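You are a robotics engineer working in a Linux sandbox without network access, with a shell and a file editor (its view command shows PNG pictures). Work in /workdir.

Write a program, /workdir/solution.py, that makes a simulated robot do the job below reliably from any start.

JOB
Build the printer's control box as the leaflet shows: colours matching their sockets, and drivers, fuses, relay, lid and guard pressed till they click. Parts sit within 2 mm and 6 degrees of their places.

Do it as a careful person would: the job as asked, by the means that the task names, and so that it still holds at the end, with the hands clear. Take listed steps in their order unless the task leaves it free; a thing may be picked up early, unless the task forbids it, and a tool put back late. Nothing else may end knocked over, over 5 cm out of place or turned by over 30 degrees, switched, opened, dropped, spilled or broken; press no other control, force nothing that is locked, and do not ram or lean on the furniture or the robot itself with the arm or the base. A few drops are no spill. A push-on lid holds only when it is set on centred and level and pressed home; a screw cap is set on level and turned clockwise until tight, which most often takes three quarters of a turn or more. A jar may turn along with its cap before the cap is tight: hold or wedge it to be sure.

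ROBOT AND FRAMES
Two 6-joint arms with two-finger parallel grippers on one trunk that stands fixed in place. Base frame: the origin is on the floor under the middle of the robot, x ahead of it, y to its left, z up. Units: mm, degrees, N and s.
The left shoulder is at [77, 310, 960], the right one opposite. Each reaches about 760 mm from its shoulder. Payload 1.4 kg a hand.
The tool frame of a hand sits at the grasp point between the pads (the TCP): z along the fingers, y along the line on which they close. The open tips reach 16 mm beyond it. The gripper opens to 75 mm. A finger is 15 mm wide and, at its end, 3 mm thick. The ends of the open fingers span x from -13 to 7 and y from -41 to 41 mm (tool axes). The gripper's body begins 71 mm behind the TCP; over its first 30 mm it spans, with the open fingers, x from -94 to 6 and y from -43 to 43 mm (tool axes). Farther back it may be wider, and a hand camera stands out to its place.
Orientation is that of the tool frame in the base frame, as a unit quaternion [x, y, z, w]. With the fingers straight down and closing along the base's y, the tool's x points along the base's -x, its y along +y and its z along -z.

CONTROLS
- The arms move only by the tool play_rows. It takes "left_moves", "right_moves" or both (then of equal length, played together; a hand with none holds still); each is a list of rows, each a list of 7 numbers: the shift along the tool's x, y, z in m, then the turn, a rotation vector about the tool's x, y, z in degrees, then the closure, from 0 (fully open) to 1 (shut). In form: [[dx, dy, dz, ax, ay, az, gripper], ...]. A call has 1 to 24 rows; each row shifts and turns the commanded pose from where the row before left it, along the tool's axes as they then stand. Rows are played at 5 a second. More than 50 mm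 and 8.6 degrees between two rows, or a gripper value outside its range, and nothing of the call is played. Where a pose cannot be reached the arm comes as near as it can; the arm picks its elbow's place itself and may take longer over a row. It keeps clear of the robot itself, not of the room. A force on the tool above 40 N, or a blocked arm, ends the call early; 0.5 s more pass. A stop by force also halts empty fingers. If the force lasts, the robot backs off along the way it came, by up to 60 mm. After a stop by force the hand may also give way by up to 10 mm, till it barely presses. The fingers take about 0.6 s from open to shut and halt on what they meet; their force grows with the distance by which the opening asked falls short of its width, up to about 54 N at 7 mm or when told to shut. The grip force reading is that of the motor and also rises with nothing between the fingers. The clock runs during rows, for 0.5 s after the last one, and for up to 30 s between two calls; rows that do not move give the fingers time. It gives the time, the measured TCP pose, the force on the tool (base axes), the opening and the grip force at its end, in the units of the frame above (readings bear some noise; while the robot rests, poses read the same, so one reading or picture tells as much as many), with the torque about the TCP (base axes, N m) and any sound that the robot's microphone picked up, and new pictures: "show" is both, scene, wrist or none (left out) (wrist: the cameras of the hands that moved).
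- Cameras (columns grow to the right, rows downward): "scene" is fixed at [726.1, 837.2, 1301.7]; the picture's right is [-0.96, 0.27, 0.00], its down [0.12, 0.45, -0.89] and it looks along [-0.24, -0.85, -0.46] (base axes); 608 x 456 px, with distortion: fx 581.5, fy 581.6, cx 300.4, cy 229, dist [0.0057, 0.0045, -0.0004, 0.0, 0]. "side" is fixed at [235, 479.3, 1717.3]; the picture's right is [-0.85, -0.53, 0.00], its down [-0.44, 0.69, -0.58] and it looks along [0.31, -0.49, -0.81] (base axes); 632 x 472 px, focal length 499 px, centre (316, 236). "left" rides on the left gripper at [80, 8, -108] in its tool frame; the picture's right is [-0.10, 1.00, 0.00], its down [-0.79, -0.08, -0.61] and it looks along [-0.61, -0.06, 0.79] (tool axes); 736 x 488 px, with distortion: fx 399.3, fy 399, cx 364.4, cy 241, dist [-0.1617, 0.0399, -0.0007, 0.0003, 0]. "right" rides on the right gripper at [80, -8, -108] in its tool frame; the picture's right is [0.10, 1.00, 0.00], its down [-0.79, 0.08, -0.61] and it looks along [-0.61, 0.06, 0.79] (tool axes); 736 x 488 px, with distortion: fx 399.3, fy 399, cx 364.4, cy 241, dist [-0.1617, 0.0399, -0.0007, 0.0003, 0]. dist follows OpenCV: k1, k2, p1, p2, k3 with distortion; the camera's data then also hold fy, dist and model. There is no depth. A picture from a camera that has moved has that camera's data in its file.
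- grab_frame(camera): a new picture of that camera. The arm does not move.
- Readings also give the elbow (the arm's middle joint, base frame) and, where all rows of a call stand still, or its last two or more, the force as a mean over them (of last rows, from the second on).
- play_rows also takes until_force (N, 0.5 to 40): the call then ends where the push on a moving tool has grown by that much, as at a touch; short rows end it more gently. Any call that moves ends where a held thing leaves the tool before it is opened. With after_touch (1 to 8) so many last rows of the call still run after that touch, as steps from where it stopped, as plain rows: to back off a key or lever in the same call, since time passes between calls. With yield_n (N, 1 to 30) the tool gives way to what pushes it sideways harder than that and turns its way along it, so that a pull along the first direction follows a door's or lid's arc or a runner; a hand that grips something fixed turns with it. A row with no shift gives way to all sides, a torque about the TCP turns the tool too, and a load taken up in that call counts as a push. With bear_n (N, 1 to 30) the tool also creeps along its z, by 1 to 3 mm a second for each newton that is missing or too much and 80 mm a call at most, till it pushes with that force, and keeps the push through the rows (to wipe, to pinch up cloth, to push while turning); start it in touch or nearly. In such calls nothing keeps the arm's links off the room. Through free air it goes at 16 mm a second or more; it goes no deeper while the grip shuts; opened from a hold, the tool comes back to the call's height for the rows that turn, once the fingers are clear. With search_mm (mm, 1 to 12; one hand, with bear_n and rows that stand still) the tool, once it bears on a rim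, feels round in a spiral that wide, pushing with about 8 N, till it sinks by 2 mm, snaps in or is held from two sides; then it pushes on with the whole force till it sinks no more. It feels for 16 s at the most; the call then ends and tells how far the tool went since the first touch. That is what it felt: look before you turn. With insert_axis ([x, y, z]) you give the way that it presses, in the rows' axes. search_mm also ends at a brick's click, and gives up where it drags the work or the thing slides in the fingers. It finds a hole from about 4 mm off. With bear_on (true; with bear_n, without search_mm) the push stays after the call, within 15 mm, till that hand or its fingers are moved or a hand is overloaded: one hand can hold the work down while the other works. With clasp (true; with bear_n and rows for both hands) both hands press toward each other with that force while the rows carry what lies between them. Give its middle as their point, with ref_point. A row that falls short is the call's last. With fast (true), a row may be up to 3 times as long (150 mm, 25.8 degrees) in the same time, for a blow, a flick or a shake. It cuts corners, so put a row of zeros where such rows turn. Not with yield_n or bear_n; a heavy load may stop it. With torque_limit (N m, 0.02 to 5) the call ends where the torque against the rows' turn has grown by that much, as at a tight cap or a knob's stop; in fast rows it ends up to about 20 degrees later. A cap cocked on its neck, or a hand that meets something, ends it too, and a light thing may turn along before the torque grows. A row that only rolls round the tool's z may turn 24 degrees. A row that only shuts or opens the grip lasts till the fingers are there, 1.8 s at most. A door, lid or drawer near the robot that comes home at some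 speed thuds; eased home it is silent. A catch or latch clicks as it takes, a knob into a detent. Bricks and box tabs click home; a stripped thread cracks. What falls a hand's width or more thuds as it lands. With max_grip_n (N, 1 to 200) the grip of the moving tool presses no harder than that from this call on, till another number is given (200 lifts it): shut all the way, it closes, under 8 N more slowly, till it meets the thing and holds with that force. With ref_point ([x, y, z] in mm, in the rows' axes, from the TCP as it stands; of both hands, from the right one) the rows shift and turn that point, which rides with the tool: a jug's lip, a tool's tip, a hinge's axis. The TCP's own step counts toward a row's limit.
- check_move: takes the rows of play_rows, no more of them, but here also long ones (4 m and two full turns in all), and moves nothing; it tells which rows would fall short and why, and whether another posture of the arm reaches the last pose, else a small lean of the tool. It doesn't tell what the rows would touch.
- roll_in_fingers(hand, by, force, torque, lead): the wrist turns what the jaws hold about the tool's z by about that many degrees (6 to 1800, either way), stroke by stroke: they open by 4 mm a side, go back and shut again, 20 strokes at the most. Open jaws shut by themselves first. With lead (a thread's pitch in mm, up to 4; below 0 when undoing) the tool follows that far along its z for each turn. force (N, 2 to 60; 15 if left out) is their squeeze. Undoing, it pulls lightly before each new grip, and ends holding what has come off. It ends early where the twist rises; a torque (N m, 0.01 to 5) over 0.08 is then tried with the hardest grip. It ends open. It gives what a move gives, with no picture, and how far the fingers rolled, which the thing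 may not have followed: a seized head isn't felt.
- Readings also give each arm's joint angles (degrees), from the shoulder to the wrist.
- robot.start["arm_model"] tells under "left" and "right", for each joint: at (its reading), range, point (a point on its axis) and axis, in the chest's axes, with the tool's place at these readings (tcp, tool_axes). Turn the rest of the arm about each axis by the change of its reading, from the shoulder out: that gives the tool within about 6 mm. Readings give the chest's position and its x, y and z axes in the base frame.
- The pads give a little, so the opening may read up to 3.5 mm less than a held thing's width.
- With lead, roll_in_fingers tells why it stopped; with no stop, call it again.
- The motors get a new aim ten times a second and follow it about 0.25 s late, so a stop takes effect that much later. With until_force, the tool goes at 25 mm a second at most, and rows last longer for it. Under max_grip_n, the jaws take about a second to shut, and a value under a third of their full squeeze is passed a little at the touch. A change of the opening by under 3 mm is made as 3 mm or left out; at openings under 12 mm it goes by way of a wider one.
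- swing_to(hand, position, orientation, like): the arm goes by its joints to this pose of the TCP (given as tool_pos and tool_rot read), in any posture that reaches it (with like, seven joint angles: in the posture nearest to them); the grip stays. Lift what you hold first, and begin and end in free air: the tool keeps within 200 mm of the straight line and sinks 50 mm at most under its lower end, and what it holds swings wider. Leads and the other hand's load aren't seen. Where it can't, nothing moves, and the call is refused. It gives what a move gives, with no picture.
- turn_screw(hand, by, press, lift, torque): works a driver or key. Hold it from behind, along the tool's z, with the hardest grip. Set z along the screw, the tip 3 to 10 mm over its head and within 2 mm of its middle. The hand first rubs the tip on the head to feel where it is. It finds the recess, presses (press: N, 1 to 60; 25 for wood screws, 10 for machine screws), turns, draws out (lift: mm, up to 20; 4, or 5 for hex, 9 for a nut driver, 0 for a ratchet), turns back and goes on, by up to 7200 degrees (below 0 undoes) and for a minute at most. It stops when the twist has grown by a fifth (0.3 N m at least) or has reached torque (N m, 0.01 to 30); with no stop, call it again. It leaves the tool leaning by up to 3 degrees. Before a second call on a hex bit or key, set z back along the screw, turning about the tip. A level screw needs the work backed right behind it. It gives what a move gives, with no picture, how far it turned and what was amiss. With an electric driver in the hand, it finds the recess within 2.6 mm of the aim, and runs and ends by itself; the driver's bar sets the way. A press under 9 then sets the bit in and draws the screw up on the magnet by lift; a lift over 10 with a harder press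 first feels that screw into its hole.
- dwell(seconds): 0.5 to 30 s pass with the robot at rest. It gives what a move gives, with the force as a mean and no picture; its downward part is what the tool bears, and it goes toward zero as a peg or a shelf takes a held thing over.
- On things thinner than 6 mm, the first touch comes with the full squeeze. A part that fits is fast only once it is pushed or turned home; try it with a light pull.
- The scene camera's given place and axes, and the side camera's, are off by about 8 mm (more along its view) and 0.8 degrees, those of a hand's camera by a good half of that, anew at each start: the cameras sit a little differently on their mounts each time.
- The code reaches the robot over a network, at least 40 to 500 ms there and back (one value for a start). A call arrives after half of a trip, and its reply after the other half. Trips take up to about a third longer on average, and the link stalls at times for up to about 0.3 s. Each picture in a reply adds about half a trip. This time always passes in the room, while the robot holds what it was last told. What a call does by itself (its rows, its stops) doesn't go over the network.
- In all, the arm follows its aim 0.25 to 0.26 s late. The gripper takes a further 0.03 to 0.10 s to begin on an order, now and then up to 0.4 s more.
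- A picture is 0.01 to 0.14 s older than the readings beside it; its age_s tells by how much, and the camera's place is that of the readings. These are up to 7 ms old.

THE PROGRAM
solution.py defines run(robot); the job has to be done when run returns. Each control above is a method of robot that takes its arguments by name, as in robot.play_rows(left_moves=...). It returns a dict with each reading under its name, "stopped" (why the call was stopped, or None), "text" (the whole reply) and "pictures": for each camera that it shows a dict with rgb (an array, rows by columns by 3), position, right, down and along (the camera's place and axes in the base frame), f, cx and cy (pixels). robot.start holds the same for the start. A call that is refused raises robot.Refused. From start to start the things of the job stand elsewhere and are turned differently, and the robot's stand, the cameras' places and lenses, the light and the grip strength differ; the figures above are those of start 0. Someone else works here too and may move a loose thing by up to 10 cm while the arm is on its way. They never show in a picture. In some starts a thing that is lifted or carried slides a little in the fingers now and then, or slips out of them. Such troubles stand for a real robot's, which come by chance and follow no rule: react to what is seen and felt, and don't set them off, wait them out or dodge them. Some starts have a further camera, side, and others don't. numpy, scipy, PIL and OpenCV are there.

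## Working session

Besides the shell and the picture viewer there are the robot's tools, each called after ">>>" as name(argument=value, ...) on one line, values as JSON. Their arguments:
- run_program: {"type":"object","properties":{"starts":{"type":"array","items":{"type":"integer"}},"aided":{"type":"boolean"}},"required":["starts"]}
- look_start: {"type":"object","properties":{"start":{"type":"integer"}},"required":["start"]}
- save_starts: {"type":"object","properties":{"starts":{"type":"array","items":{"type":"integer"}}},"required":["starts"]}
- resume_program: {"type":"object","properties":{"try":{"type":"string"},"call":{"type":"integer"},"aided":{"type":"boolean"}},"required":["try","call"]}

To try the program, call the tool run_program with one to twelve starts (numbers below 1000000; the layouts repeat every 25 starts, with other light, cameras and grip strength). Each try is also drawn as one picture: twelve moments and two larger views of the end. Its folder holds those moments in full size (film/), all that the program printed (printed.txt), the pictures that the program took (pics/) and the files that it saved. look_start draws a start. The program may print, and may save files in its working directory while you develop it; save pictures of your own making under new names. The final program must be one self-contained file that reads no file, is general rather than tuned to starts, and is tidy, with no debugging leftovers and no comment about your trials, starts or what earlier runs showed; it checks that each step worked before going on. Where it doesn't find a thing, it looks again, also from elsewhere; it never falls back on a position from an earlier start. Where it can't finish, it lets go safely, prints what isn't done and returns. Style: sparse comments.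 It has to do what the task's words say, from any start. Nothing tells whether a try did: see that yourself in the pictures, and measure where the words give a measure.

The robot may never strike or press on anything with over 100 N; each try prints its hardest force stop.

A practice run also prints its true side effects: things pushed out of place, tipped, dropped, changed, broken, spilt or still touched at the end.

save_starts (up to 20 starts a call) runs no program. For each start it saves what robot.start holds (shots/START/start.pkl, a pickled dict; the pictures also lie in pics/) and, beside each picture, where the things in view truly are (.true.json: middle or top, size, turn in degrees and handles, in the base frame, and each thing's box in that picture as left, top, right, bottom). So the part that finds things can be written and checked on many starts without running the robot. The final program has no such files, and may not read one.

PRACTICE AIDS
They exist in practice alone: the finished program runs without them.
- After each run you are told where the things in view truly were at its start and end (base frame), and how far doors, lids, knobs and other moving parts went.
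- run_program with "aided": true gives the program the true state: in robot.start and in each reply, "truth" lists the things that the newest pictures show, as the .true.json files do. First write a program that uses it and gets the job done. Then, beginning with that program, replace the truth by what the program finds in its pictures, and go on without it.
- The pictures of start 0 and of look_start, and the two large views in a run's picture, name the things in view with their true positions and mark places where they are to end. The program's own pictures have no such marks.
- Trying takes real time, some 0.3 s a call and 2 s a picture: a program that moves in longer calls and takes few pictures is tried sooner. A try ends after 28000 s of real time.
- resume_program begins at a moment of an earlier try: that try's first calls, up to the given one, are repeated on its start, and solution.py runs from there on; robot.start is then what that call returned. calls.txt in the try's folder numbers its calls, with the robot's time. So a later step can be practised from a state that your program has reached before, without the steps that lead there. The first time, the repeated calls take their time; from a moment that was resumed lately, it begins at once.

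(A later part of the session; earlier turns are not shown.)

>>> run_program(starts=[91,92,93,94,95,96,97,98,99,100,101,102])

```text
start 91: the program ran to its end; ended at 1080 s after 337 calls; force stops 0; side effects: none; picture: runs/063_start91/film.png
truly, at the start (base frame, mm): controller case middle [531.0, -108.0, 761.0], turned 86.0 degrees; main board middle [509.0, 107.0, 765.0], turned -89.0 degrees; case fan middle [474.0, -432.0, 759.0], turned -90.0 degrees; stepper driver middle [471.0, 246.0, 765.0], turned -89.0 degrees; stepper driver middle [472.0, 204.0, 765.0], turned -89.0 degrees; stepper driver middle [536.0, 247.0, 765.0], turned -89.0 degrees; stepper driver middle [537.0, 205.0, 765.0], turned -89.0 degrees; blade fuse middle [470.0, 294.0, 764.0], turned -89.0 degrees; blade fuse middle [535.0, 295.0, 764.0], turned -89.0 degrees; relay middle [520.0, -408.0, 762.0], turned 55.0 degrees; case lid middle [519.0, -316.0, 781.0], turned -90.0 degrees; fan guard middle [459.0, -501.0, 758.0], turned -148.0 degrees; board tray middle [502.0, 185.0, 755.0], turned -89.0 degrees; lid tray middle [514.0, -394.0, 754.0], turned -90.0 degrees; sensor block middle [680.0, 240.0, 761.0], turned -82.0 degrees
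truly, at the end (base frame, mm): controller case middle [451.0, -54.0, 761.0], turned -91.0 degrees; main board middle [451.0, -54.0, 772.0], turned -91.0 degrees; case fan middle [451.0, -55.0, 811.0], turned 89.0 degrees; stepper driver middle [471.0, 246.0, 765.0], turned -89.0 degrees; stepper driver middle [472.0, 204.0, 765.0], turned -89.0 degrees; stepper driver middle [536.0, 247.0, 765.0], turned -89.0 degrees; stepper driver middle [537.0, 205.0, 765.0], turned -89.0 degrees; blade fuse middle [470.0, 294.0, 764.0], turned -89.0 degrees; blade fuse middle [535.0, 295.0, 764.0], turned -89.0 degrees; relay middle [520.0, -408.0, 762.0], turned 110.0 degrees; case lid middle [451.0, -54.0, 795.0], turned -91.0 degrees; fan guard middle [434.0, -94.0, 810.0], turned -178.0 degrees; lid tray middle [514.0, -394.0, 754.0], turned -90.0 degrees; board tray middle [502.0, 185.0, 755.0], turned -89.0 degrees; red lead middle [533.0, -620.0, 752.0]; battery cell middle [660.0, 390.0, 759.0], turned 0.0 degrees
truly, parts that move: brass insert slides from 0 (shut) to 3 (open) mm: 0 at the start, 0 to 0 on the way, 0 at the end; test fan turns from 0 (shut) to 360 (open) degrees: 0 at the start, 0 to 0 on the way, 0 at the end
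Again with the board: test drop.
Again with the lid: test drop.
Again with the guard: test drop.
Again with the guard: test drop.
GAVE UP guard not found: guard
The control box is built.
t 1079.7

start 92: the program ran to its end; ended at 1057 s after 428 calls; force stops 0; side effects: none; picture: runs/063_start92/film.png
truly, at the start (base frame, mm): controller case middle [463.0, 45.0, 761.0], turned 28.0 degrees; main board middle [399.0, 254.0, 765.0], turned -91.0 degrees; case fan middle [379.0, -340.0, 759.0], turned -110.0 degrees; stepper driver middle [365.0, 394.0, 765.0], turned -91.0 degrees; stepper driver middle [365.0, 352.0, 765.0], turned -91.0 degrees; stepper driver middle [430.0, 394.0, 765.0], turned -91.0 degrees; stepper driver middle [430.0, 352.0, 765.0], turned -91.0 degrees; blade fuse middle [366.0, 442.0, 764.0], turned -91.0 degrees; blade fuse middle [431.0, 441.0, 764.0], turned -91.0 degrees; relay middle [363.0, -285.0, 762.0], turned -163.0 degrees; case lid middle [446.0, -158.0, 781.0], turned -19.0 degrees; fan guard middle [469.0, -275.0, 758.0], turned 87.0 degrees; board tray middle [395.0, 332.0, 755.0], turned -91.0 degrees; red lead middle [433.0, -470.0, 752.0]; green lead middle [433.0, -538.0, 752.0]; lid tray middle [422.0, -227.0, 754.0], turned -90.0 degrees
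truly, at the end (base frame, mm): controller case middle [360.0, 42.0, 761.0], turned -97.0 degrees; main board middle [360.0, 42.0, 772.0], turned -97.0 degrees; case fan middle [360.0, 42.0, 811.0], turned -98.0 degrees; stepper driver middle [365.0, 394.0, 765.0], turned -90.0 degrees; stepper driver middle [365.0, 352.0, 765.0], turned -90.0 degrees; stepper driver middle [430.0, 394.0, 765.0], turned -90.0 degrees; stepper driver middle [430.0, 352.0, 765.0], turned -90.0 degrees; blade fuse middle [366.0, 442.0, 764.0], turned -90.0 degrees; blade fuse middle [431.0, 442.0, 764.0], turned -90.0 degrees; relay middle [363.0, -289.0, 762.0], turned 97.0 degrees; case lid middle [360.0, 42.0, 795.0], turned -97.0 degrees; fan guard middle [360.0, 42.0, 821.0], turned -7.0 degrees; board tray middle [395.0, 332.0, 755.0], turned -90.0 degrees; red lead middle [433.0, -470.0, 752.0]; green lead middle [433.0, -538.0, 752.0]; lid tray middle [422.0, -227.0, 754.0], turned -90.0 degrees
truly, parts that move: brass insert slides from 0 (shut) to 3 (open) mm: 0 at the start, 0 to 0 on the way, 0 at the end; fume extractor power switch turns from -7 (shut) to 7 (open) degrees: -7 at the start, -7 to -7 on the way, -7 at the end
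Again with the board: test drop.
Again with the lid: test drop.
Again with the fan: test drop.
Again with the fan: the fan is not where it was.
Again with the fan: test drop.
Again with the guard: test drop.
Again with the guard: test drop.
Again with the guard: the guard does not go home.
The control box is built.
t 1057.1

start 93: the program ran to its end; ended at 1396 s after 578 calls; force stops 0; side effects: none; picture: runs/063_start93/film.png
truly, at the start (base frame, mm): controller case middle [600.0, -7.0, 761.0], turned -13.0 degrees; main board middle [532.0, 196.0, 765.0], turned -87.0 degrees; case fan middle [501.0, -399.0, 759.0], turned 105.0 degrees; stepper driver middle [490.0, 334.0, 765.0], turned -87.0 degrees; stepper driver middle [492.0, 292.0, 765.0], turned -87.0 degrees; stepper driver middle [555.0, 337.0, 765.0], turned -87.0 degrees; stepper driver middle [557.0, 295.0, 765.0], turned -87.0 degrees; blade fuse middle [488.0, 382.0, 764.0], turned -87.0 degrees; blade fuse middle [552.0, 385.0, 764.0], turned -87.0 degrees; relay middle [595.0, -464.0, 758.0], turned 117.0 degrees; case lid middle [527.0, -170.0, 781.0], turned 171.0 degrees; fan guard middle [543.0, -321.0, 758.0], turned 72.0 degrees; lid tray middle [524.0, -262.0, 754.0], turned -90.0 degrees; board tray middle [523.0, 274.0, 755.0], turned -87.0 degrees
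truly, at the end (base frame, mm): controller case middle [463.0, 34.0, 761.0], turned -89.0 degrees; main board middle [463.0, 34.0, 772.0], turned -89.0 degrees; case fan middle [463.0, 34.0, 811.0], turned 91.0 degrees; stepper driver middle [490.0, 334.0, 765.0], turned -87.0 degrees; stepper driver middle [492.0, 292.0, 765.0], turned -87.0 degrees; stepper driver middle [555.0, 337.0, 765.0], turned -87.0 degrees; stepper driver middle [557.0, 295.0, 765.0], turned -87.0 degrees; blade fuse middle [488.0, 382.0, 764.0], turned -87.0 degrees; blade fuse middle [553.0, 385.0, 764.0], turned -87.0 degrees; relay middle [595.0, -464.0, 758.0], turned 117.0 degrees; case lid middle [463.0, 34.0, 795.0], turned 91.0 degrees; fan guard middle [463.0, 34.0, 821.0], turned 91.0 degrees; lid tray middle [524.0, -262.0, 754.0], turned -90.0 degrees; red lead middle [533.0, -520.0, 752.0]; board tray middle [523.0, 274.0, 755.0], turned -87.0 degrees; green lead middle [533.0, -588.0, 752.0]
truly, parts that move: brass insert slides from 0 (shut) to 3 (open) mm: 0 at the start, 0 to 0 on the way, 0 at the end
Again with the board: test drop.
Again with the lid: test drop.
Again with the fan: test drop.
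Again with the fan: test drop.
Again with the guard: test drop.
Again with the guard: test drop.
Again with the guard: the guard does not go home.
Again with the guard: the guard is not where it was.
Again with the guard: the guard does not go home.
The control box is built.
t 1395.8

start 94: the program ran to its end; ended at 986 s after 318 calls; force stops 0; side effects: none; picture: runs/063_start94/film.png
truly, at the start (base frame, mm): controller case middle [493.0, -100.0, 761.0], turned -89.0 degrees; main board middle [423.0, 89.0, 765.0], turned -94.0 degrees; case fan middle [363.0, -431.0, 759.0], turned 120.0 degrees; stepper driver middle [398.0, 231.0, 765.0], turned -94.0 degrees; stepper driver middle [395.0, 189.0, 765.0], turned -94.0 degrees; stepper driver middle [463.0, 227.0, 765.0], turned -94.0 degrees; stepper driver middle [460.0, 185.0, 765.0], turned -94.0 degrees; blade fuse middle [401.0, 279.0, 764.0], turned -94.0 degrees; blade fuse middle [466.0, 274.0, 764.0], turned -94.0 degrees; relay middle [402.0, -504.0, 762.0], turned -94.0 degrees; case lid middle [426.0, -277.0, 781.0], turned -92.0 degrees; fan guard middle [481.0, -489.0, 758.0], turned -17.0 degrees; board tray middle [424.0, 167.0, 755.0], turned -94.0 degrees; lid tray middle [419.0, -354.0, 754.0], turned -92.0 degrees; brass insert middle [580.0, 240.0, 772.0], slid to 0.0 (shut 0.0, open 3.0); sensor block middle [580.0, 240.0, 761.0], turned -82.0 degrees
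truly, at the end (base frame, mm): controller case middle [362.0, -71.0, 761.0], turned -90.0 degrees; main board middle [362.0, -72.0, 772.0], turned -90.0 degrees; case fan middle [362.0, -71.0, 811.0], turned -90.0 degrees; stepper driver middle [398.0, 231.0, 765.0], turned -94.0 degrees; stepper driver middle [395.0, 189.0, 765.0], turned -94.0 degrees; stepper driver middle [463.0, 227.0, 765.0], turned -94.0 degrees; stepper driver middle [460.0, 185.0, 765.0], turned -94.0 degrees; blade fuse middle [401.0, 279.0, 764.0], turned -94.0 degrees; blade fuse middle [466.0, 274.0, 764.0], turned -94.0 degrees; relay middle [402.0, -504.0, 762.0], turned -92.0 degrees; case lid middle [362.0, -71.0, 795.0], turned -90.0 degrees; fan guard middle [362.0, -71.0, 821.0], turned 180.0 degrees; lid tray middle [419.0, -354.0, 754.0], turned -92.0 degrees; red lead middle [433.0, -620.0, 752.0]; board tray middle [424.0, 167.0, 755.0], turned -94.0 degrees; battery cell middle [560.0, 390.0, 759.0], turned 0.0 degrees
truly, parts that move: brass insert slides from 0 (shut) to 3 (open) mm: 0 at the start, 0 to 0 on the way, 0 at the end; cell charger test button slides from 0 (shut) to 3 (open) mm: -0 at the start, -0 to -0 on the way, -0 at the end
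Again with the board: test drop.
Again with the lid: test drop.
Again with the fan: test drop.
Again with the fan: test drop.
Again with the guard: test drop.
Again with the guard: test drop.
The control box is built.
t 986.2

start 95: the program ran to its end; ended at 1031 s after 347 calls; force stops 0; side effects: none; picture: runs/063_start95/film.png
truly, at the start (base frame, mm): controller case middle [506.0, 57.0, 761.0], turned 158.0 degrees; main board middle [430.0, 250.0, 765.0], turned -87.0 degrees; case fan middle [415.0, -333.0, 759.0], turned 97.0 degrees; stepper driver middle [387.0, 388.0, 765.0], turned -87.0 degrees; stepper driver middle [389.0, 346.0, 765.0], turned -87.0 degrees; stepper driver middle [451.0, 392.0, 765.0], turned -87.0 degrees; stepper driver middle [454.0, 350.0, 765.0], turned -87.0 degrees; blade fuse middle [384.0, 436.0, 764.0], turned -87.0 degrees; blade fuse middle [449.0, 440.0, 764.0], turned -87.0 degrees; relay middle [428.0, -249.0, 762.0], turned -140.0 degrees; case lid middle [430.0, -120.0, 781.0], turned -91.0 degrees; fan guard middle [492.0, -242.0, 758.0], turned 149.0 degrees; board tray middle [420.0, 328.0, 755.0], turned -87.0 degrees; lid tray middle [423.0, -198.0, 754.0], turned -91.0 degrees; brass insert middle [580.0, 390.0, 772.0], slid to 0.0 (shut 0.0, open 3.0); sensor block middle [580.0, 390.0, 761.0], turned -82.0 degrees
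truly, at the end (base frame, mm): controller case middle [361.0, 52.0, 761.0], turned -91.0 degrees; main board middle [361.0, 52.0, 772.0], turned -91.0 degrees; case fan middle [361.0, 52.0, 811.0], turned -91.0 degrees; stepper driver middle [387.0, 388.0, 765.0], turned -87.0 degrees; stepper driver middle [389.0, 346.0, 765.0], turned -87.0 degrees; stepper driver middle [451.0, 392.0, 765.0], turned -87.0 degrees; stepper driver middle [454.0, 350.0, 765.0], turned -87.0 degrees; blade fuse middle [384.0, 436.0, 764.0], turned -87.0 degrees; blade fuse middle [449.0, 440.0, 764.0], turned -87.0 degrees; relay middle [428.0, -249.0, 762.0], turned -130.0 degrees; case lid middle [361.0, 52.0, 795.0], turned -91.0 degrees; fan guard middle [361.0, 52.0, 821.0], turned 89.0 degrees; board tray middle [420.0, 328.0, 755.0], turned -87.0 degrees; red lead middle [433.0, -470.0, 752.0]; green lead middle [433.0, -538.0, 752.0]; red plug middle [524.0, -453.0, 755.0], turned 1.0 degrees
truly, parts that move: brass insert slides from 0 (shut) to 3 (open) mm: 0 at the start, 0 to 0 on the way, 0 at the end; test fan turns from 0 (shut) to 360 (open) degrees: 0 at the start, 0 to 0 on the way, 0 at the end; insert press knob slides from 0 (shut) to 75 (open) mm: -0 at the start, -0 to -0 on the way, -0 at the end
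Again with the board: test drop.
Again with the lid: test drop.
Again with the fan: test drop.
Again with the fan: test drop.
Again with the guard: test drop.
Again with the guard: test drop.
The control box is built.
t 1030.7

start 96: the program ran to its end; ended at 816 s after 291 calls; force stops 0; side effects: none; picture: runs/063_start96/film.png
truly, at the start (base frame, mm): controller case middle [438.0, 4.0, 761.0], turned 96.0 degrees; main board middle [443.0, 222.0, 765.0], turned -89.0 degrees; case fan middle [363.0, -398.0, 759.0], turned 142.0 degrees; stepper driver middle [407.0, 361.0, 765.0], turned -89.0 degrees; stepper driver middle [407.0, 319.0, 765.0], turned -89.0 degrees; stepper driver middle [472.0, 362.0, 765.0], turned -89.0 degrees; stepper driver middle [472.0, 320.0, 765.0], turned -89.0 degrees; blade fuse middle [406.0, 409.0, 764.0], turned -89.0 degrees; blade fuse middle [471.0, 410.0, 764.0], turned -89.0 degrees; relay middle [529.0, -366.0, 758.0], turned 84.0 degrees; case lid middle [381.0, -226.0, 781.0], turned -78.0 degrees; fan guard middle [434.0, -377.0, 758.0], turned -24.0 degrees; red lead middle [433.0, -520.0, 752.0]; green lead middle [433.0, -588.0, 752.0]; lid tray middle [400.0, -265.0, 754.0], turned -91.0 degrees; red plug middle [524.0, -503.0, 755.0], turned 1.0 degrees
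truly, at the end (base frame, mm): controller case middle [382.0, 15.0, 761.0], turned -114.0 degrees; main board middle [381.0, 15.0, 772.0], turned -114.0 degrees; case fan middle [381.0, 15.0, 811.0], turned 156.0 degrees; stepper driver middle [407.0, 361.0, 765.0], turned -89.0 degrees; stepper driver middle [407.0, 319.0, 765.0], turned -89.0 degrees; stepper driver middle [472.0, 362.0, 765.0], turned -89.0 degrees; stepper driver middle [472.0, 320.0, 765.0], turned -89.0 degrees; blade fuse middle [406.0, 409.0, 764.0], turned -89.0 degrees; blade fuse middle [471.0, 410.0, 764.0], turned -89.0 degrees; relay middle [529.0, -366.0, 758.0], turned 84.0 degrees; case lid middle [382.0, 15.0, 795.0], turned -114.0 degrees; fan guard middle [382.0, 15.0, 821.0], turned 156.0 degrees; board tray middle [437.0, 300.0, 755.0], turned -89.0 degrees; lid tray middle [400.0, -265.0, 754.0], turned -91.0 degrees; red lead middle [433.0, -520.0, 752.0]; green lead middle [433.0, -588.0, 752.0]
truly, parts that move: brass insert slides from 0 (shut) to 3 (open) mm: 0 at the start, 0 to 0 on the way, 0 at the end; insert press knob slides from 0 (shut) to 75 (open) mm: -0 at the start, -0 to -0 on the way, -0 at the end
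Again with the board: test drop.
Again with the lid: test drop.
Again with the fan: the fan is not where it was.
Again with the guard: test drop.
Again with the guard: test drop.
The control box is built.
t 816.1

start 97: the program ran to its end; ended at 836 s after 332 calls; force stops 0; side effects: none; picture: runs/063_start97/film.png
truly, at the start (base frame, mm): controller case middle [623.0, 58.0, 761.0], turned 72.0 degrees; main board middle [501.0, 260.0, 765.0], turned -89.0 degrees; case fan middle [461.0, -336.0, 759.0], turned 78.0 degrees; stepper driver middle [465.0, 400.0, 765.0], turned -89.0 degrees; stepper driver middle [465.0, 358.0, 765.0], turned -89.0 degrees; stepper driver middle [530.0, 400.0, 765.0], turned -89.0 degrees; stepper driver middle [530.0, 358.0, 765.0], turned -89.0 degrees; blade fuse middle [464.0, 447.0, 764.0], turned -89.0 degrees; blade fuse middle [529.0, 448.0, 764.0], turned -89.0 degrees; relay middle [496.0, -391.0, 758.0], turned -177.0 degrees; case lid middle [525.0, -214.0, 781.0], turned 7.0 degrees; fan guard middle [556.0, -322.0, 758.0], turned 52.0 degrees; red lead middle [533.0, -470.0, 752.0]; green lead middle [533.0, -538.0, 752.0]; board tray middle [495.0, 338.0, 755.0], turned -89.0 degrees; blue lead middle [533.0, -606.0, 752.0]
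truly, at the end (base frame, mm): controller case middle [444.0, 28.0, 761.0], turned -90.0 degrees; main board middle [444.0, 28.0, 772.0], turned -90.0 degrees; case fan middle [444.0, 28.0, 811.0], turned -91.0 degrees; stepper driver middle [465.0, 400.0, 765.0], turned -89.0 degrees; stepper driver middle [465.0, 358.0, 765.0], turned -89.0 degrees; stepper driver middle [530.0, 400.0, 765.0], turned -89.0 degrees; stepper driver middle [530.0, 358.0, 765.0], turned -89.0 degrees; blade fuse middle [464.0, 447.0, 764.0], turned -89.0 degrees; blade fuse middle [529.0, 448.0, 764.0], turned -89.0 degrees; relay middle [496.0, -391.0, 758.0], turned -177.0 degrees; case lid middle [444.0, 28.0, 795.0], turned 90.0 degrees; fan guard middle [444.0, 28.0, 821.0], turned 90.0 degrees; board tray middle [495.0, 338.0, 755.0], turned -89.0 degrees; red lead middle [533.0, -470.0, 752.0]; green lead middle [533.0, -538.0, 752.0]; lid tray middle [518.0, -215.0, 754.0], turned -90.0 degrees
truly, parts that move: brass insert slides from 0 (shut) to 3 (open) mm: 0 at the start, 0 to 0 on the way, 0 at the end
Again with the board: test drop.
Again with the lid: test drop.
Again with the fan: test drop.
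Again with the fan: test drop.
Again with the guard: test drop.
Again with the guard: test drop.
The control box is built.
t 836.1

start 98: the program ran to its end; ended at 1529 s after 635 calls; force stops 0; side effects: none; picture: runs/063_start98/film.png
truly, at the start (base frame, mm): controller case middle [546.0, -96.0, 761.0], turned -15.0 degrees; main board middle [450.0, 106.0, 765.0], turned -91.0 degrees; case fan middle [414.0, -445.0, 759.0], turned -132.0 degrees; stepper driver middle [418.0, 247.0, 765.0], turned -91.0 degrees; stepper driver middle [418.0, 205.0, 765.0], turned -91.0 degrees; stepper driver middle [483.0, 245.0, 765.0], turned -91.0 degrees; stepper driver middle [483.0, 203.0, 765.0], turned -91.0 degrees; blade fuse middle [420.0, 294.0, 764.0], turned -91.0 degrees; blade fuse middle [485.0, 293.0, 764.0], turned -91.0 degrees; relay middle [585.0, -549.0, 758.0], turned 55.0 degrees; case lid middle [473.0, -287.0, 781.0], turned -90.0 degrees; fan guard middle [514.0, -425.0, 758.0], turned -85.0 degrees; board tray middle [447.0, 184.0, 755.0], turned -91.0 degrees; lid tray middle [468.0, -365.0, 754.0], turned -90.0 degrees
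truly, at the end (base frame, mm): controller case middle [397.0, -58.0, 761.0], turned -89.0 degrees; main board middle [397.0, -58.0, 772.0], turned -89.0 degrees; case fan middle [397.0, -58.0, 811.0], turned -179.0 degrees; stepper driver middle [418.0, 247.0, 765.0], turned -91.0 degrees; stepper driver middle [418.0, 205.0, 765.0], turned -91.0 degrees; stepper driver middle [483.0, 245.0, 765.0], turned -91.0 degrees; stepper driver middle [483.0, 203.0, 765.0], turned -91.0 degrees; blade fuse middle [420.0, 294.0, 764.0], turned -91.0 degrees; blade fuse middle [485.0, 293.0, 764.0], turned -91.0 degrees; relay middle [585.0, -549.0, 758.0], turned 55.0 degrees; case lid middle [397.0, -58.0, 795.0], turned -89.0 degrees; fan guard middle [432.0, -259.0, 758.0], turned 1.0 degrees; lid tray middle [468.0, -365.0, 754.0], turned -90.0 degrees; board tray middle [447.0, 184.0, 755.0], turned -91.0 degrees; red lead middle [483.0, -620.0, 752.0]; battery cell middle [610.0, 390.0, 759.0], turned 0.0 degrees
truly, parts that move: brass insert slides from 0 (shut) to 3 (open) mm: 0 at the start, 0 to 0 on the way, 0 at the end
Again with the board: test drop.
Again with the lid: test drop.
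Again with the fan: test drop.
Again with the fan: test drop.
Again with the guard: test drop.
Again with the guard: test drop.
Again with the guard: the guard does not go home.
Again with the guard: the guard is not where it was.
Again with the guard: the guard does not go home.
Again with the guard: the guard is not where it was.
Again with the guard: the guard does not go home.
Again with the guard: the guard is not where it was.
GAVE UP guard too many mishaps with the guard
The control box is built.
t 1529.2

start 99: the program ran to its end; ended at 836 s after 292 calls; force stops 0; side effects: none; picture: runs/063_start99/film.png
truly, at the start (base frame, mm): controller case middle [449.0, 8.0, 761.0], turned -37.0 degrees; main board middle [476.0, 251.0, 765.0], turned -95.0 degrees; case fan middle [517.0, -362.0, 759.0], turned 69.0 degrees; stepper driver middle [452.0, 393.0, 765.0], turned -95.0 degrees; stepper driver middle [449.0, 351.0, 765.0], turned -95.0 degrees; stepper driver middle [517.0, 388.0, 765.0], turned -95.0 degrees; stepper driver middle [514.0, 346.0, 765.0], turned -95.0 degrees; blade fuse middle [456.0, 441.0, 764.0], turned -95.0 degrees; blade fuse middle [521.0, 435.0, 764.0], turned -95.0 degrees; relay middle [445.0, -347.0, 762.0], turned -130.0 degrees; case lid middle [478.0, -181.0, 781.0], turned -94.0 degrees; fan guard middle [440.0, -284.0, 758.0], turned 9.0 degrees; red lead middle [483.0, -470.0, 752.0]; green lead middle [483.0, -538.0, 752.0]; lid tray middle [468.0, -259.0, 754.0], turned -94.0 degrees; blue lead middle [483.0, -606.0, 752.0]
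truly, at the end (base frame, mm): controller case middle [412.0, 28.0, 761.0], turned -89.0 degrees; main board middle [412.0, 29.0, 772.0], turned -89.0 degrees; case fan middle [412.0, 28.0, 811.0], turned -89.0 degrees; stepper driver middle [452.0, 393.0, 765.0], turned -95.0 degrees; stepper driver middle [449.0, 351.0, 765.0], turned -95.0 degrees; stepper driver middle [517.0, 388.0, 765.0], turned -95.0 degrees; stepper driver middle [514.0, 346.0, 765.0], turned -95.0 degrees; blade fuse middle [456.0, 441.0, 764.0], turned -95.0 degrees; blade fuse middle [521.0, 435.0, 764.0], turned -95.0 degrees; relay middle [445.0, -347.0, 762.0], turned -151.0 degrees; case lid middle [412.0, 28.0, 795.0], turned -89.0 degrees; fan guard middle [412.0, 28.0, 821.0], turned -89.0 degrees; red lead middle [483.0, -470.0, 752.0]; board tray middle [477.0, 329.0, 755.0], turned -95.0 degrees; lid tray middle [468.0, -259.0, 754.0], turned -94.0 degrees; green lead middle [483.0, -538.0, 752.0]
truly, parts that move: brass insert slides from 0 (shut) to 3 (open) mm: 0 at the start, 0 to 0 on the way, 0 at the end
Again with the board: test drop.
Again with the lid: test drop.
Again with the fan: test drop.
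Again with the fan: test drop.
Again with the guard: test drop.
Again with the guard: test drop.
The control box is built.
t 835.9

start 100: the program ran to its end; ended at 1125 s after 337 calls; force stops 0; side effects: none; picture: runs/063_start100/film.png
truly, at the start (base frame, mm): controller case middle [602.0, -51.0, 761.0], turned -179.0 degrees; main board middle [539.0, 133.0, 765.0], turned -90.0 degrees; case fan middle [564.0, -421.0, 759.0], turned -38.0 degrees; stepper driver middle [505.0, 273.0, 765.0], turned -90.0 degrees; stepper driver middle [505.0, 231.0, 765.0], turned -90.0 degrees; stepper driver middle [570.0, 273.0, 765.0], turned -90.0 degrees; stepper driver middle [570.0, 231.0, 765.0], turned -90.0 degrees; blade fuse middle [506.0, 321.0, 764.0], turned -90.0 degrees; blade fuse middle [571.0, 321.0, 764.0], turned -90.0 degrees; relay middle [524.0, -511.0, 758.0], turned -102.0 degrees; case lid middle [529.0, -210.0, 781.0], turned -91.0 degrees; fan guard middle [560.0, -313.0, 758.0], turned -135.0 degrees; lid tray middle [523.0, -288.0, 754.0], turned -91.0 degrees; board tray middle [535.0, 211.0, 755.0], turned -90.0 degrees; battery cell middle [660.0, 440.0, 759.0], turned 0.0 degrees; soldering iron middle [775.0, -290.0, 789.0], turned -90.0 degrees
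truly, at the end (base frame, mm): controller case middle [468.0, -29.0, 761.0], turned -90.0 degrees; main board middle [468.0, -29.0, 772.0], turned -90.0 degrees; case fan middle [489.0, -115.0, 770.0], turned -89.0 degrees; stepper driver middle [505.0, 273.0, 765.0], turned -90.0 degrees; stepper driver middle [505.0, 231.0, 765.0], turned -90.0 degrees; stepper driver middle [570.0, 273.0, 765.0], turned -90.0 degrees; stepper driver middle [570.0, 231.0, 765.0], turned -90.0 degrees; blade fuse middle [506.0, 321.0, 764.0], turned -90.0 degrees; blade fuse middle [571.0, 321.0, 764.0], turned -90.0 degrees; relay middle [524.0, -511.0, 758.0], turned -102.0 degrees; case lid middle [468.0, -29.0, 795.0], turned -91.0 degrees; fan guard middle [468.0, -29.0, 821.0], turned -1.0 degrees; lid tray middle [523.0, -288.0, 754.0], turned -91.0 degrees; board tray middle [535.0, 211.0, 755.0], turned -90.0 degrees; red lead middle [533.0, -570.0, 752.0]; green lead middle [533.0, -638.0, 752.0]
truly, parts that move: brass insert slides from 0 (shut) to 3 (open) mm: 0 at the start, 0 to 0 on the way, 0 at the end
Again with the board: test drop.
Again with the lid: test drop.
Again with the fan: test drop.
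Again with the fan: test drop.
GAVE UP fan not found: fan
Again with the guard: test drop.
Again with the guard: test drop.
The control box is built.
t 1125.2

start 101: the program ran to its end; ended at 1251 s after 399 calls; force stops 0; side effects: none; picture: runs/063_start101/film.png
truly, at the start (base frame, mm): controller case middle [472.0, 55.0, 761.0], turned 102.0 degrees; main board middle [465.0, 253.0, 765.0], turned -93.0 degrees; case fan middle [420.0, -242.0, 759.0], turned -91.0 degrees; stepper driver middle [436.0, 394.0, 765.0], turned -93.0 degrees; stepper driver middle [435.0, 352.0, 765.0], turned -93.0 degrees; stepper driver middle [501.0, 391.0, 765.0], turned -93.0 degrees; stepper driver middle [500.0, 349.0, 765.0], turned -93.0 degrees; blade fuse middle [439.0, 442.0, 764.0], turned -93.0 degrees; blade fuse middle [504.0, 439.0, 764.0], turned -93.0 degrees; relay middle [458.0, -344.0, 762.0], turned 104.0 degrees; case lid middle [453.0, -110.0, 781.0], turned 126.0 degrees; fan guard middle [467.0, -410.0, 754.0], turned -113.0 degrees; lid tray middle [461.0, -205.0, 754.0], turned -91.0 degrees; board tray middle [464.0, 331.0, 755.0], turned -93.0 degrees
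truly, at the end (base frame, mm): controller case middle [426.0, 55.0, 761.0], turned -60.0 degrees; main board middle [426.0, 55.0, 772.0], turned -60.0 degrees; case fan middle [426.0, 56.0, 811.0], turned -60.0 degrees; stepper driver middle [436.0, 394.0, 765.0], turned -93.0 degrees; stepper driver middle [435.0, 352.0, 765.0], turned -93.0 degrees; stepper driver middle [501.0, 391.0, 765.0], turned -93.0 degrees; stepper driver middle [500.0, 349.0, 765.0], turned -93.0 degrees; blade fuse middle [439.0, 442.0, 764.0], turned -93.0 degrees; blade fuse middle [504.0, 439.0, 764.0], turned -93.0 degrees; relay middle [458.0, -344.0, 762.0], turned 105.0 degrees; case lid middle [426.0, 55.0, 795.0], turned 120.0 degrees; fan guard middle [496.0, -30.0, 770.0], turned -8.0 degrees; board tray middle [464.0, 331.0, 755.0], turned -93.0 degrees; red lead middle [483.0, -470.0, 752.0]; green lead middle [483.0, -538.0, 752.0]; lid tray middle [461.0, -205.0, 754.0], turned -91.0 degrees
truly, parts that move: brass insert slides from 0 (shut) to 3 (open) mm: 0 at the start, 0 to 0 on the way, 0 at the end
Again with the board: test drop.
Again with the lid: test drop.
Again with the fan: test drop.
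Again with the fan: test drop.
Again with the guard: test drop.
GAVE UP guard not found: guard
The control box is built.
t 1251.1

start 102: the program ran to its end; ended at 763 s after 255 calls; force stops 0; side effects: none; picture: runs/063_start102/film.png
truly, at the start (base frame, mm): controller case middle [567.0, 1.0, 761.0], turned -83.0 degrees; main board middle [518.0, 208.0, 765.0], turned -88.0 degrees; case fan middle [478.0, -303.0, 759.0], turned -90.0 degrees; stepper driver middle [478.0, 347.0, 765.0], turned -88.0 degrees; stepper driver middle [480.0, 305.0, 765.0], turned -88.0 degrees; stepper driver middle [543.0, 349.0, 765.0], turned -88.0 degrees; stepper driver middle [545.0, 307.0, 765.0], turned -88.0 degrees; blade fuse middle [476.0, 394.0, 764.0], turned -88.0 degrees; blade fuse middle [541.0, 397.0, 764.0], turned -88.0 degrees; relay middle [542.0, -440.0, 758.0], turned 168.0 degrees; case lid middle [556.0, -204.0, 781.0], turned -95.0 degrees; fan guard middle [489.0, -368.0, 758.0], turned 8.0 degrees; red lead middle [533.0, -520.0, 752.0]; green lead middle [533.0, -588.0, 752.0]; lid tray middle [518.0, -265.0, 754.0], turned -90.0 degrees; blue lead middle [533.0, -656.0, 752.0]
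truly, at the end (base frame, mm): controller case middle [455.0, 33.0, 761.0], turned -88.0 degrees; main board middle [455.0, 33.0, 772.0], turned -88.0 degrees; case fan middle [455.0, 33.0, 811.0], turned -88.0 degrees; stepper driver middle [478.0, 347.0, 765.0], turned -88.0 degrees; stepper driver middle [480.0, 305.0, 765.0], turned -88.0 degrees; stepper driver middle [543.0, 349.0, 765.0], turned -88.0 degrees; stepper driver middle [545.0, 307.0, 765.0], turned -88.0 degrees; blade fuse middle [476.0, 394.0, 764.0], turned -88.0 degrees; blade fuse middle [541.0, 397.0, 764.0], turned -88.0 degrees; relay middle [542.0, -441.0, 758.0], turned 168.0 degrees; case lid middle [455.0, 33.0, 795.0], turned -88.0 degrees; fan guard middle [455.0, 33.0, 821.0], turned -178.0 degrees; lid tray middle [518.0, -265.0, 754.0], turned -90.0 degrees; board tray middle [510.0, 286.0, 755.0], turned -88.0 degrees; red lead middle [533.0, -520.0, 752.0]; green lead middle [533.0, -588.0, 752.0]
truly, parts that move: brass insert slides from 0 (shut) to 3 (open) mm: 0 at the start, 0 to 0 on the way, 0 at the end
Again with the board: test drop.
Again with the lid: test drop.
Again with the fan: test drop.
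Again with the fan: test drop.
Again with the guard: test drop.
Again with the guard: test drop.
The control box is built.
t 762.6
```

```bash
cd /workdir && ls && ls dev | head -100 && wc -l src/*.py && md5sum solution.py dev/final_b.py
```

```text
build.py
dev
pics
runs
shots
solution.py
src
start0
tools_list.py
v
__pycache__
_look.py
aid.py
arm.py
ba.py
core.py
drop.py
ed.py
exp1.py
final_a.py
final_b.py
fl.sh
flip.py
flip2.py
fromlook.py
hold.py
hooks.py
jba.py
kin.py
lib.py
lk.py
mk.py
near.py
parts.py
pp.py
pr.py
r116.py
raw.py
sheet.py
show.py
sm.py
src_046
src_051
src_054
src_058
src_062
t1.py
t10.py
t11.py
t12.py
t13.py
t14.py
t15.py
t16.py
t17.py
t18.py
t19.py
t2.py
t20.py
t21.py
t22.py
t23.py
t24.py
t25.py
t26.py
t27.py
t28.py
t29.py
t3.py
t30.py
t31.py
t32.py
t33.py
t34.py
t35.py
t35_0.pkl
t35_1.pkl
t36.py
t37.py
t38.py
t39.py
t4.py
t40.py
t41.py
t42.py
t43.py
t44.py
t45.py
t46.py
t47.py
t48.py
t49.py
t5.py
t50.py
t51.py
t52.py
t53.py
t54.py
t6.py
t60.py
t61.py
t62.py
t63.py
t64.py
t65.py
t66.py
t67.py
t68.py
t69.py
t7.py
   173 src/a_geom.py
   313 src/b_vision.py
   119 src/c_parts.py
   258 src/d_world.py
   215 src/e_arm.py
   202 src/f_find.py
   702 src/g_job.py
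  1982 total
1271e94a4e8d773396c2f40df7ab4ee6  solution.py
691bcb7a7b55f6759fc7727899dd9aa5  dev/final_b.py
```

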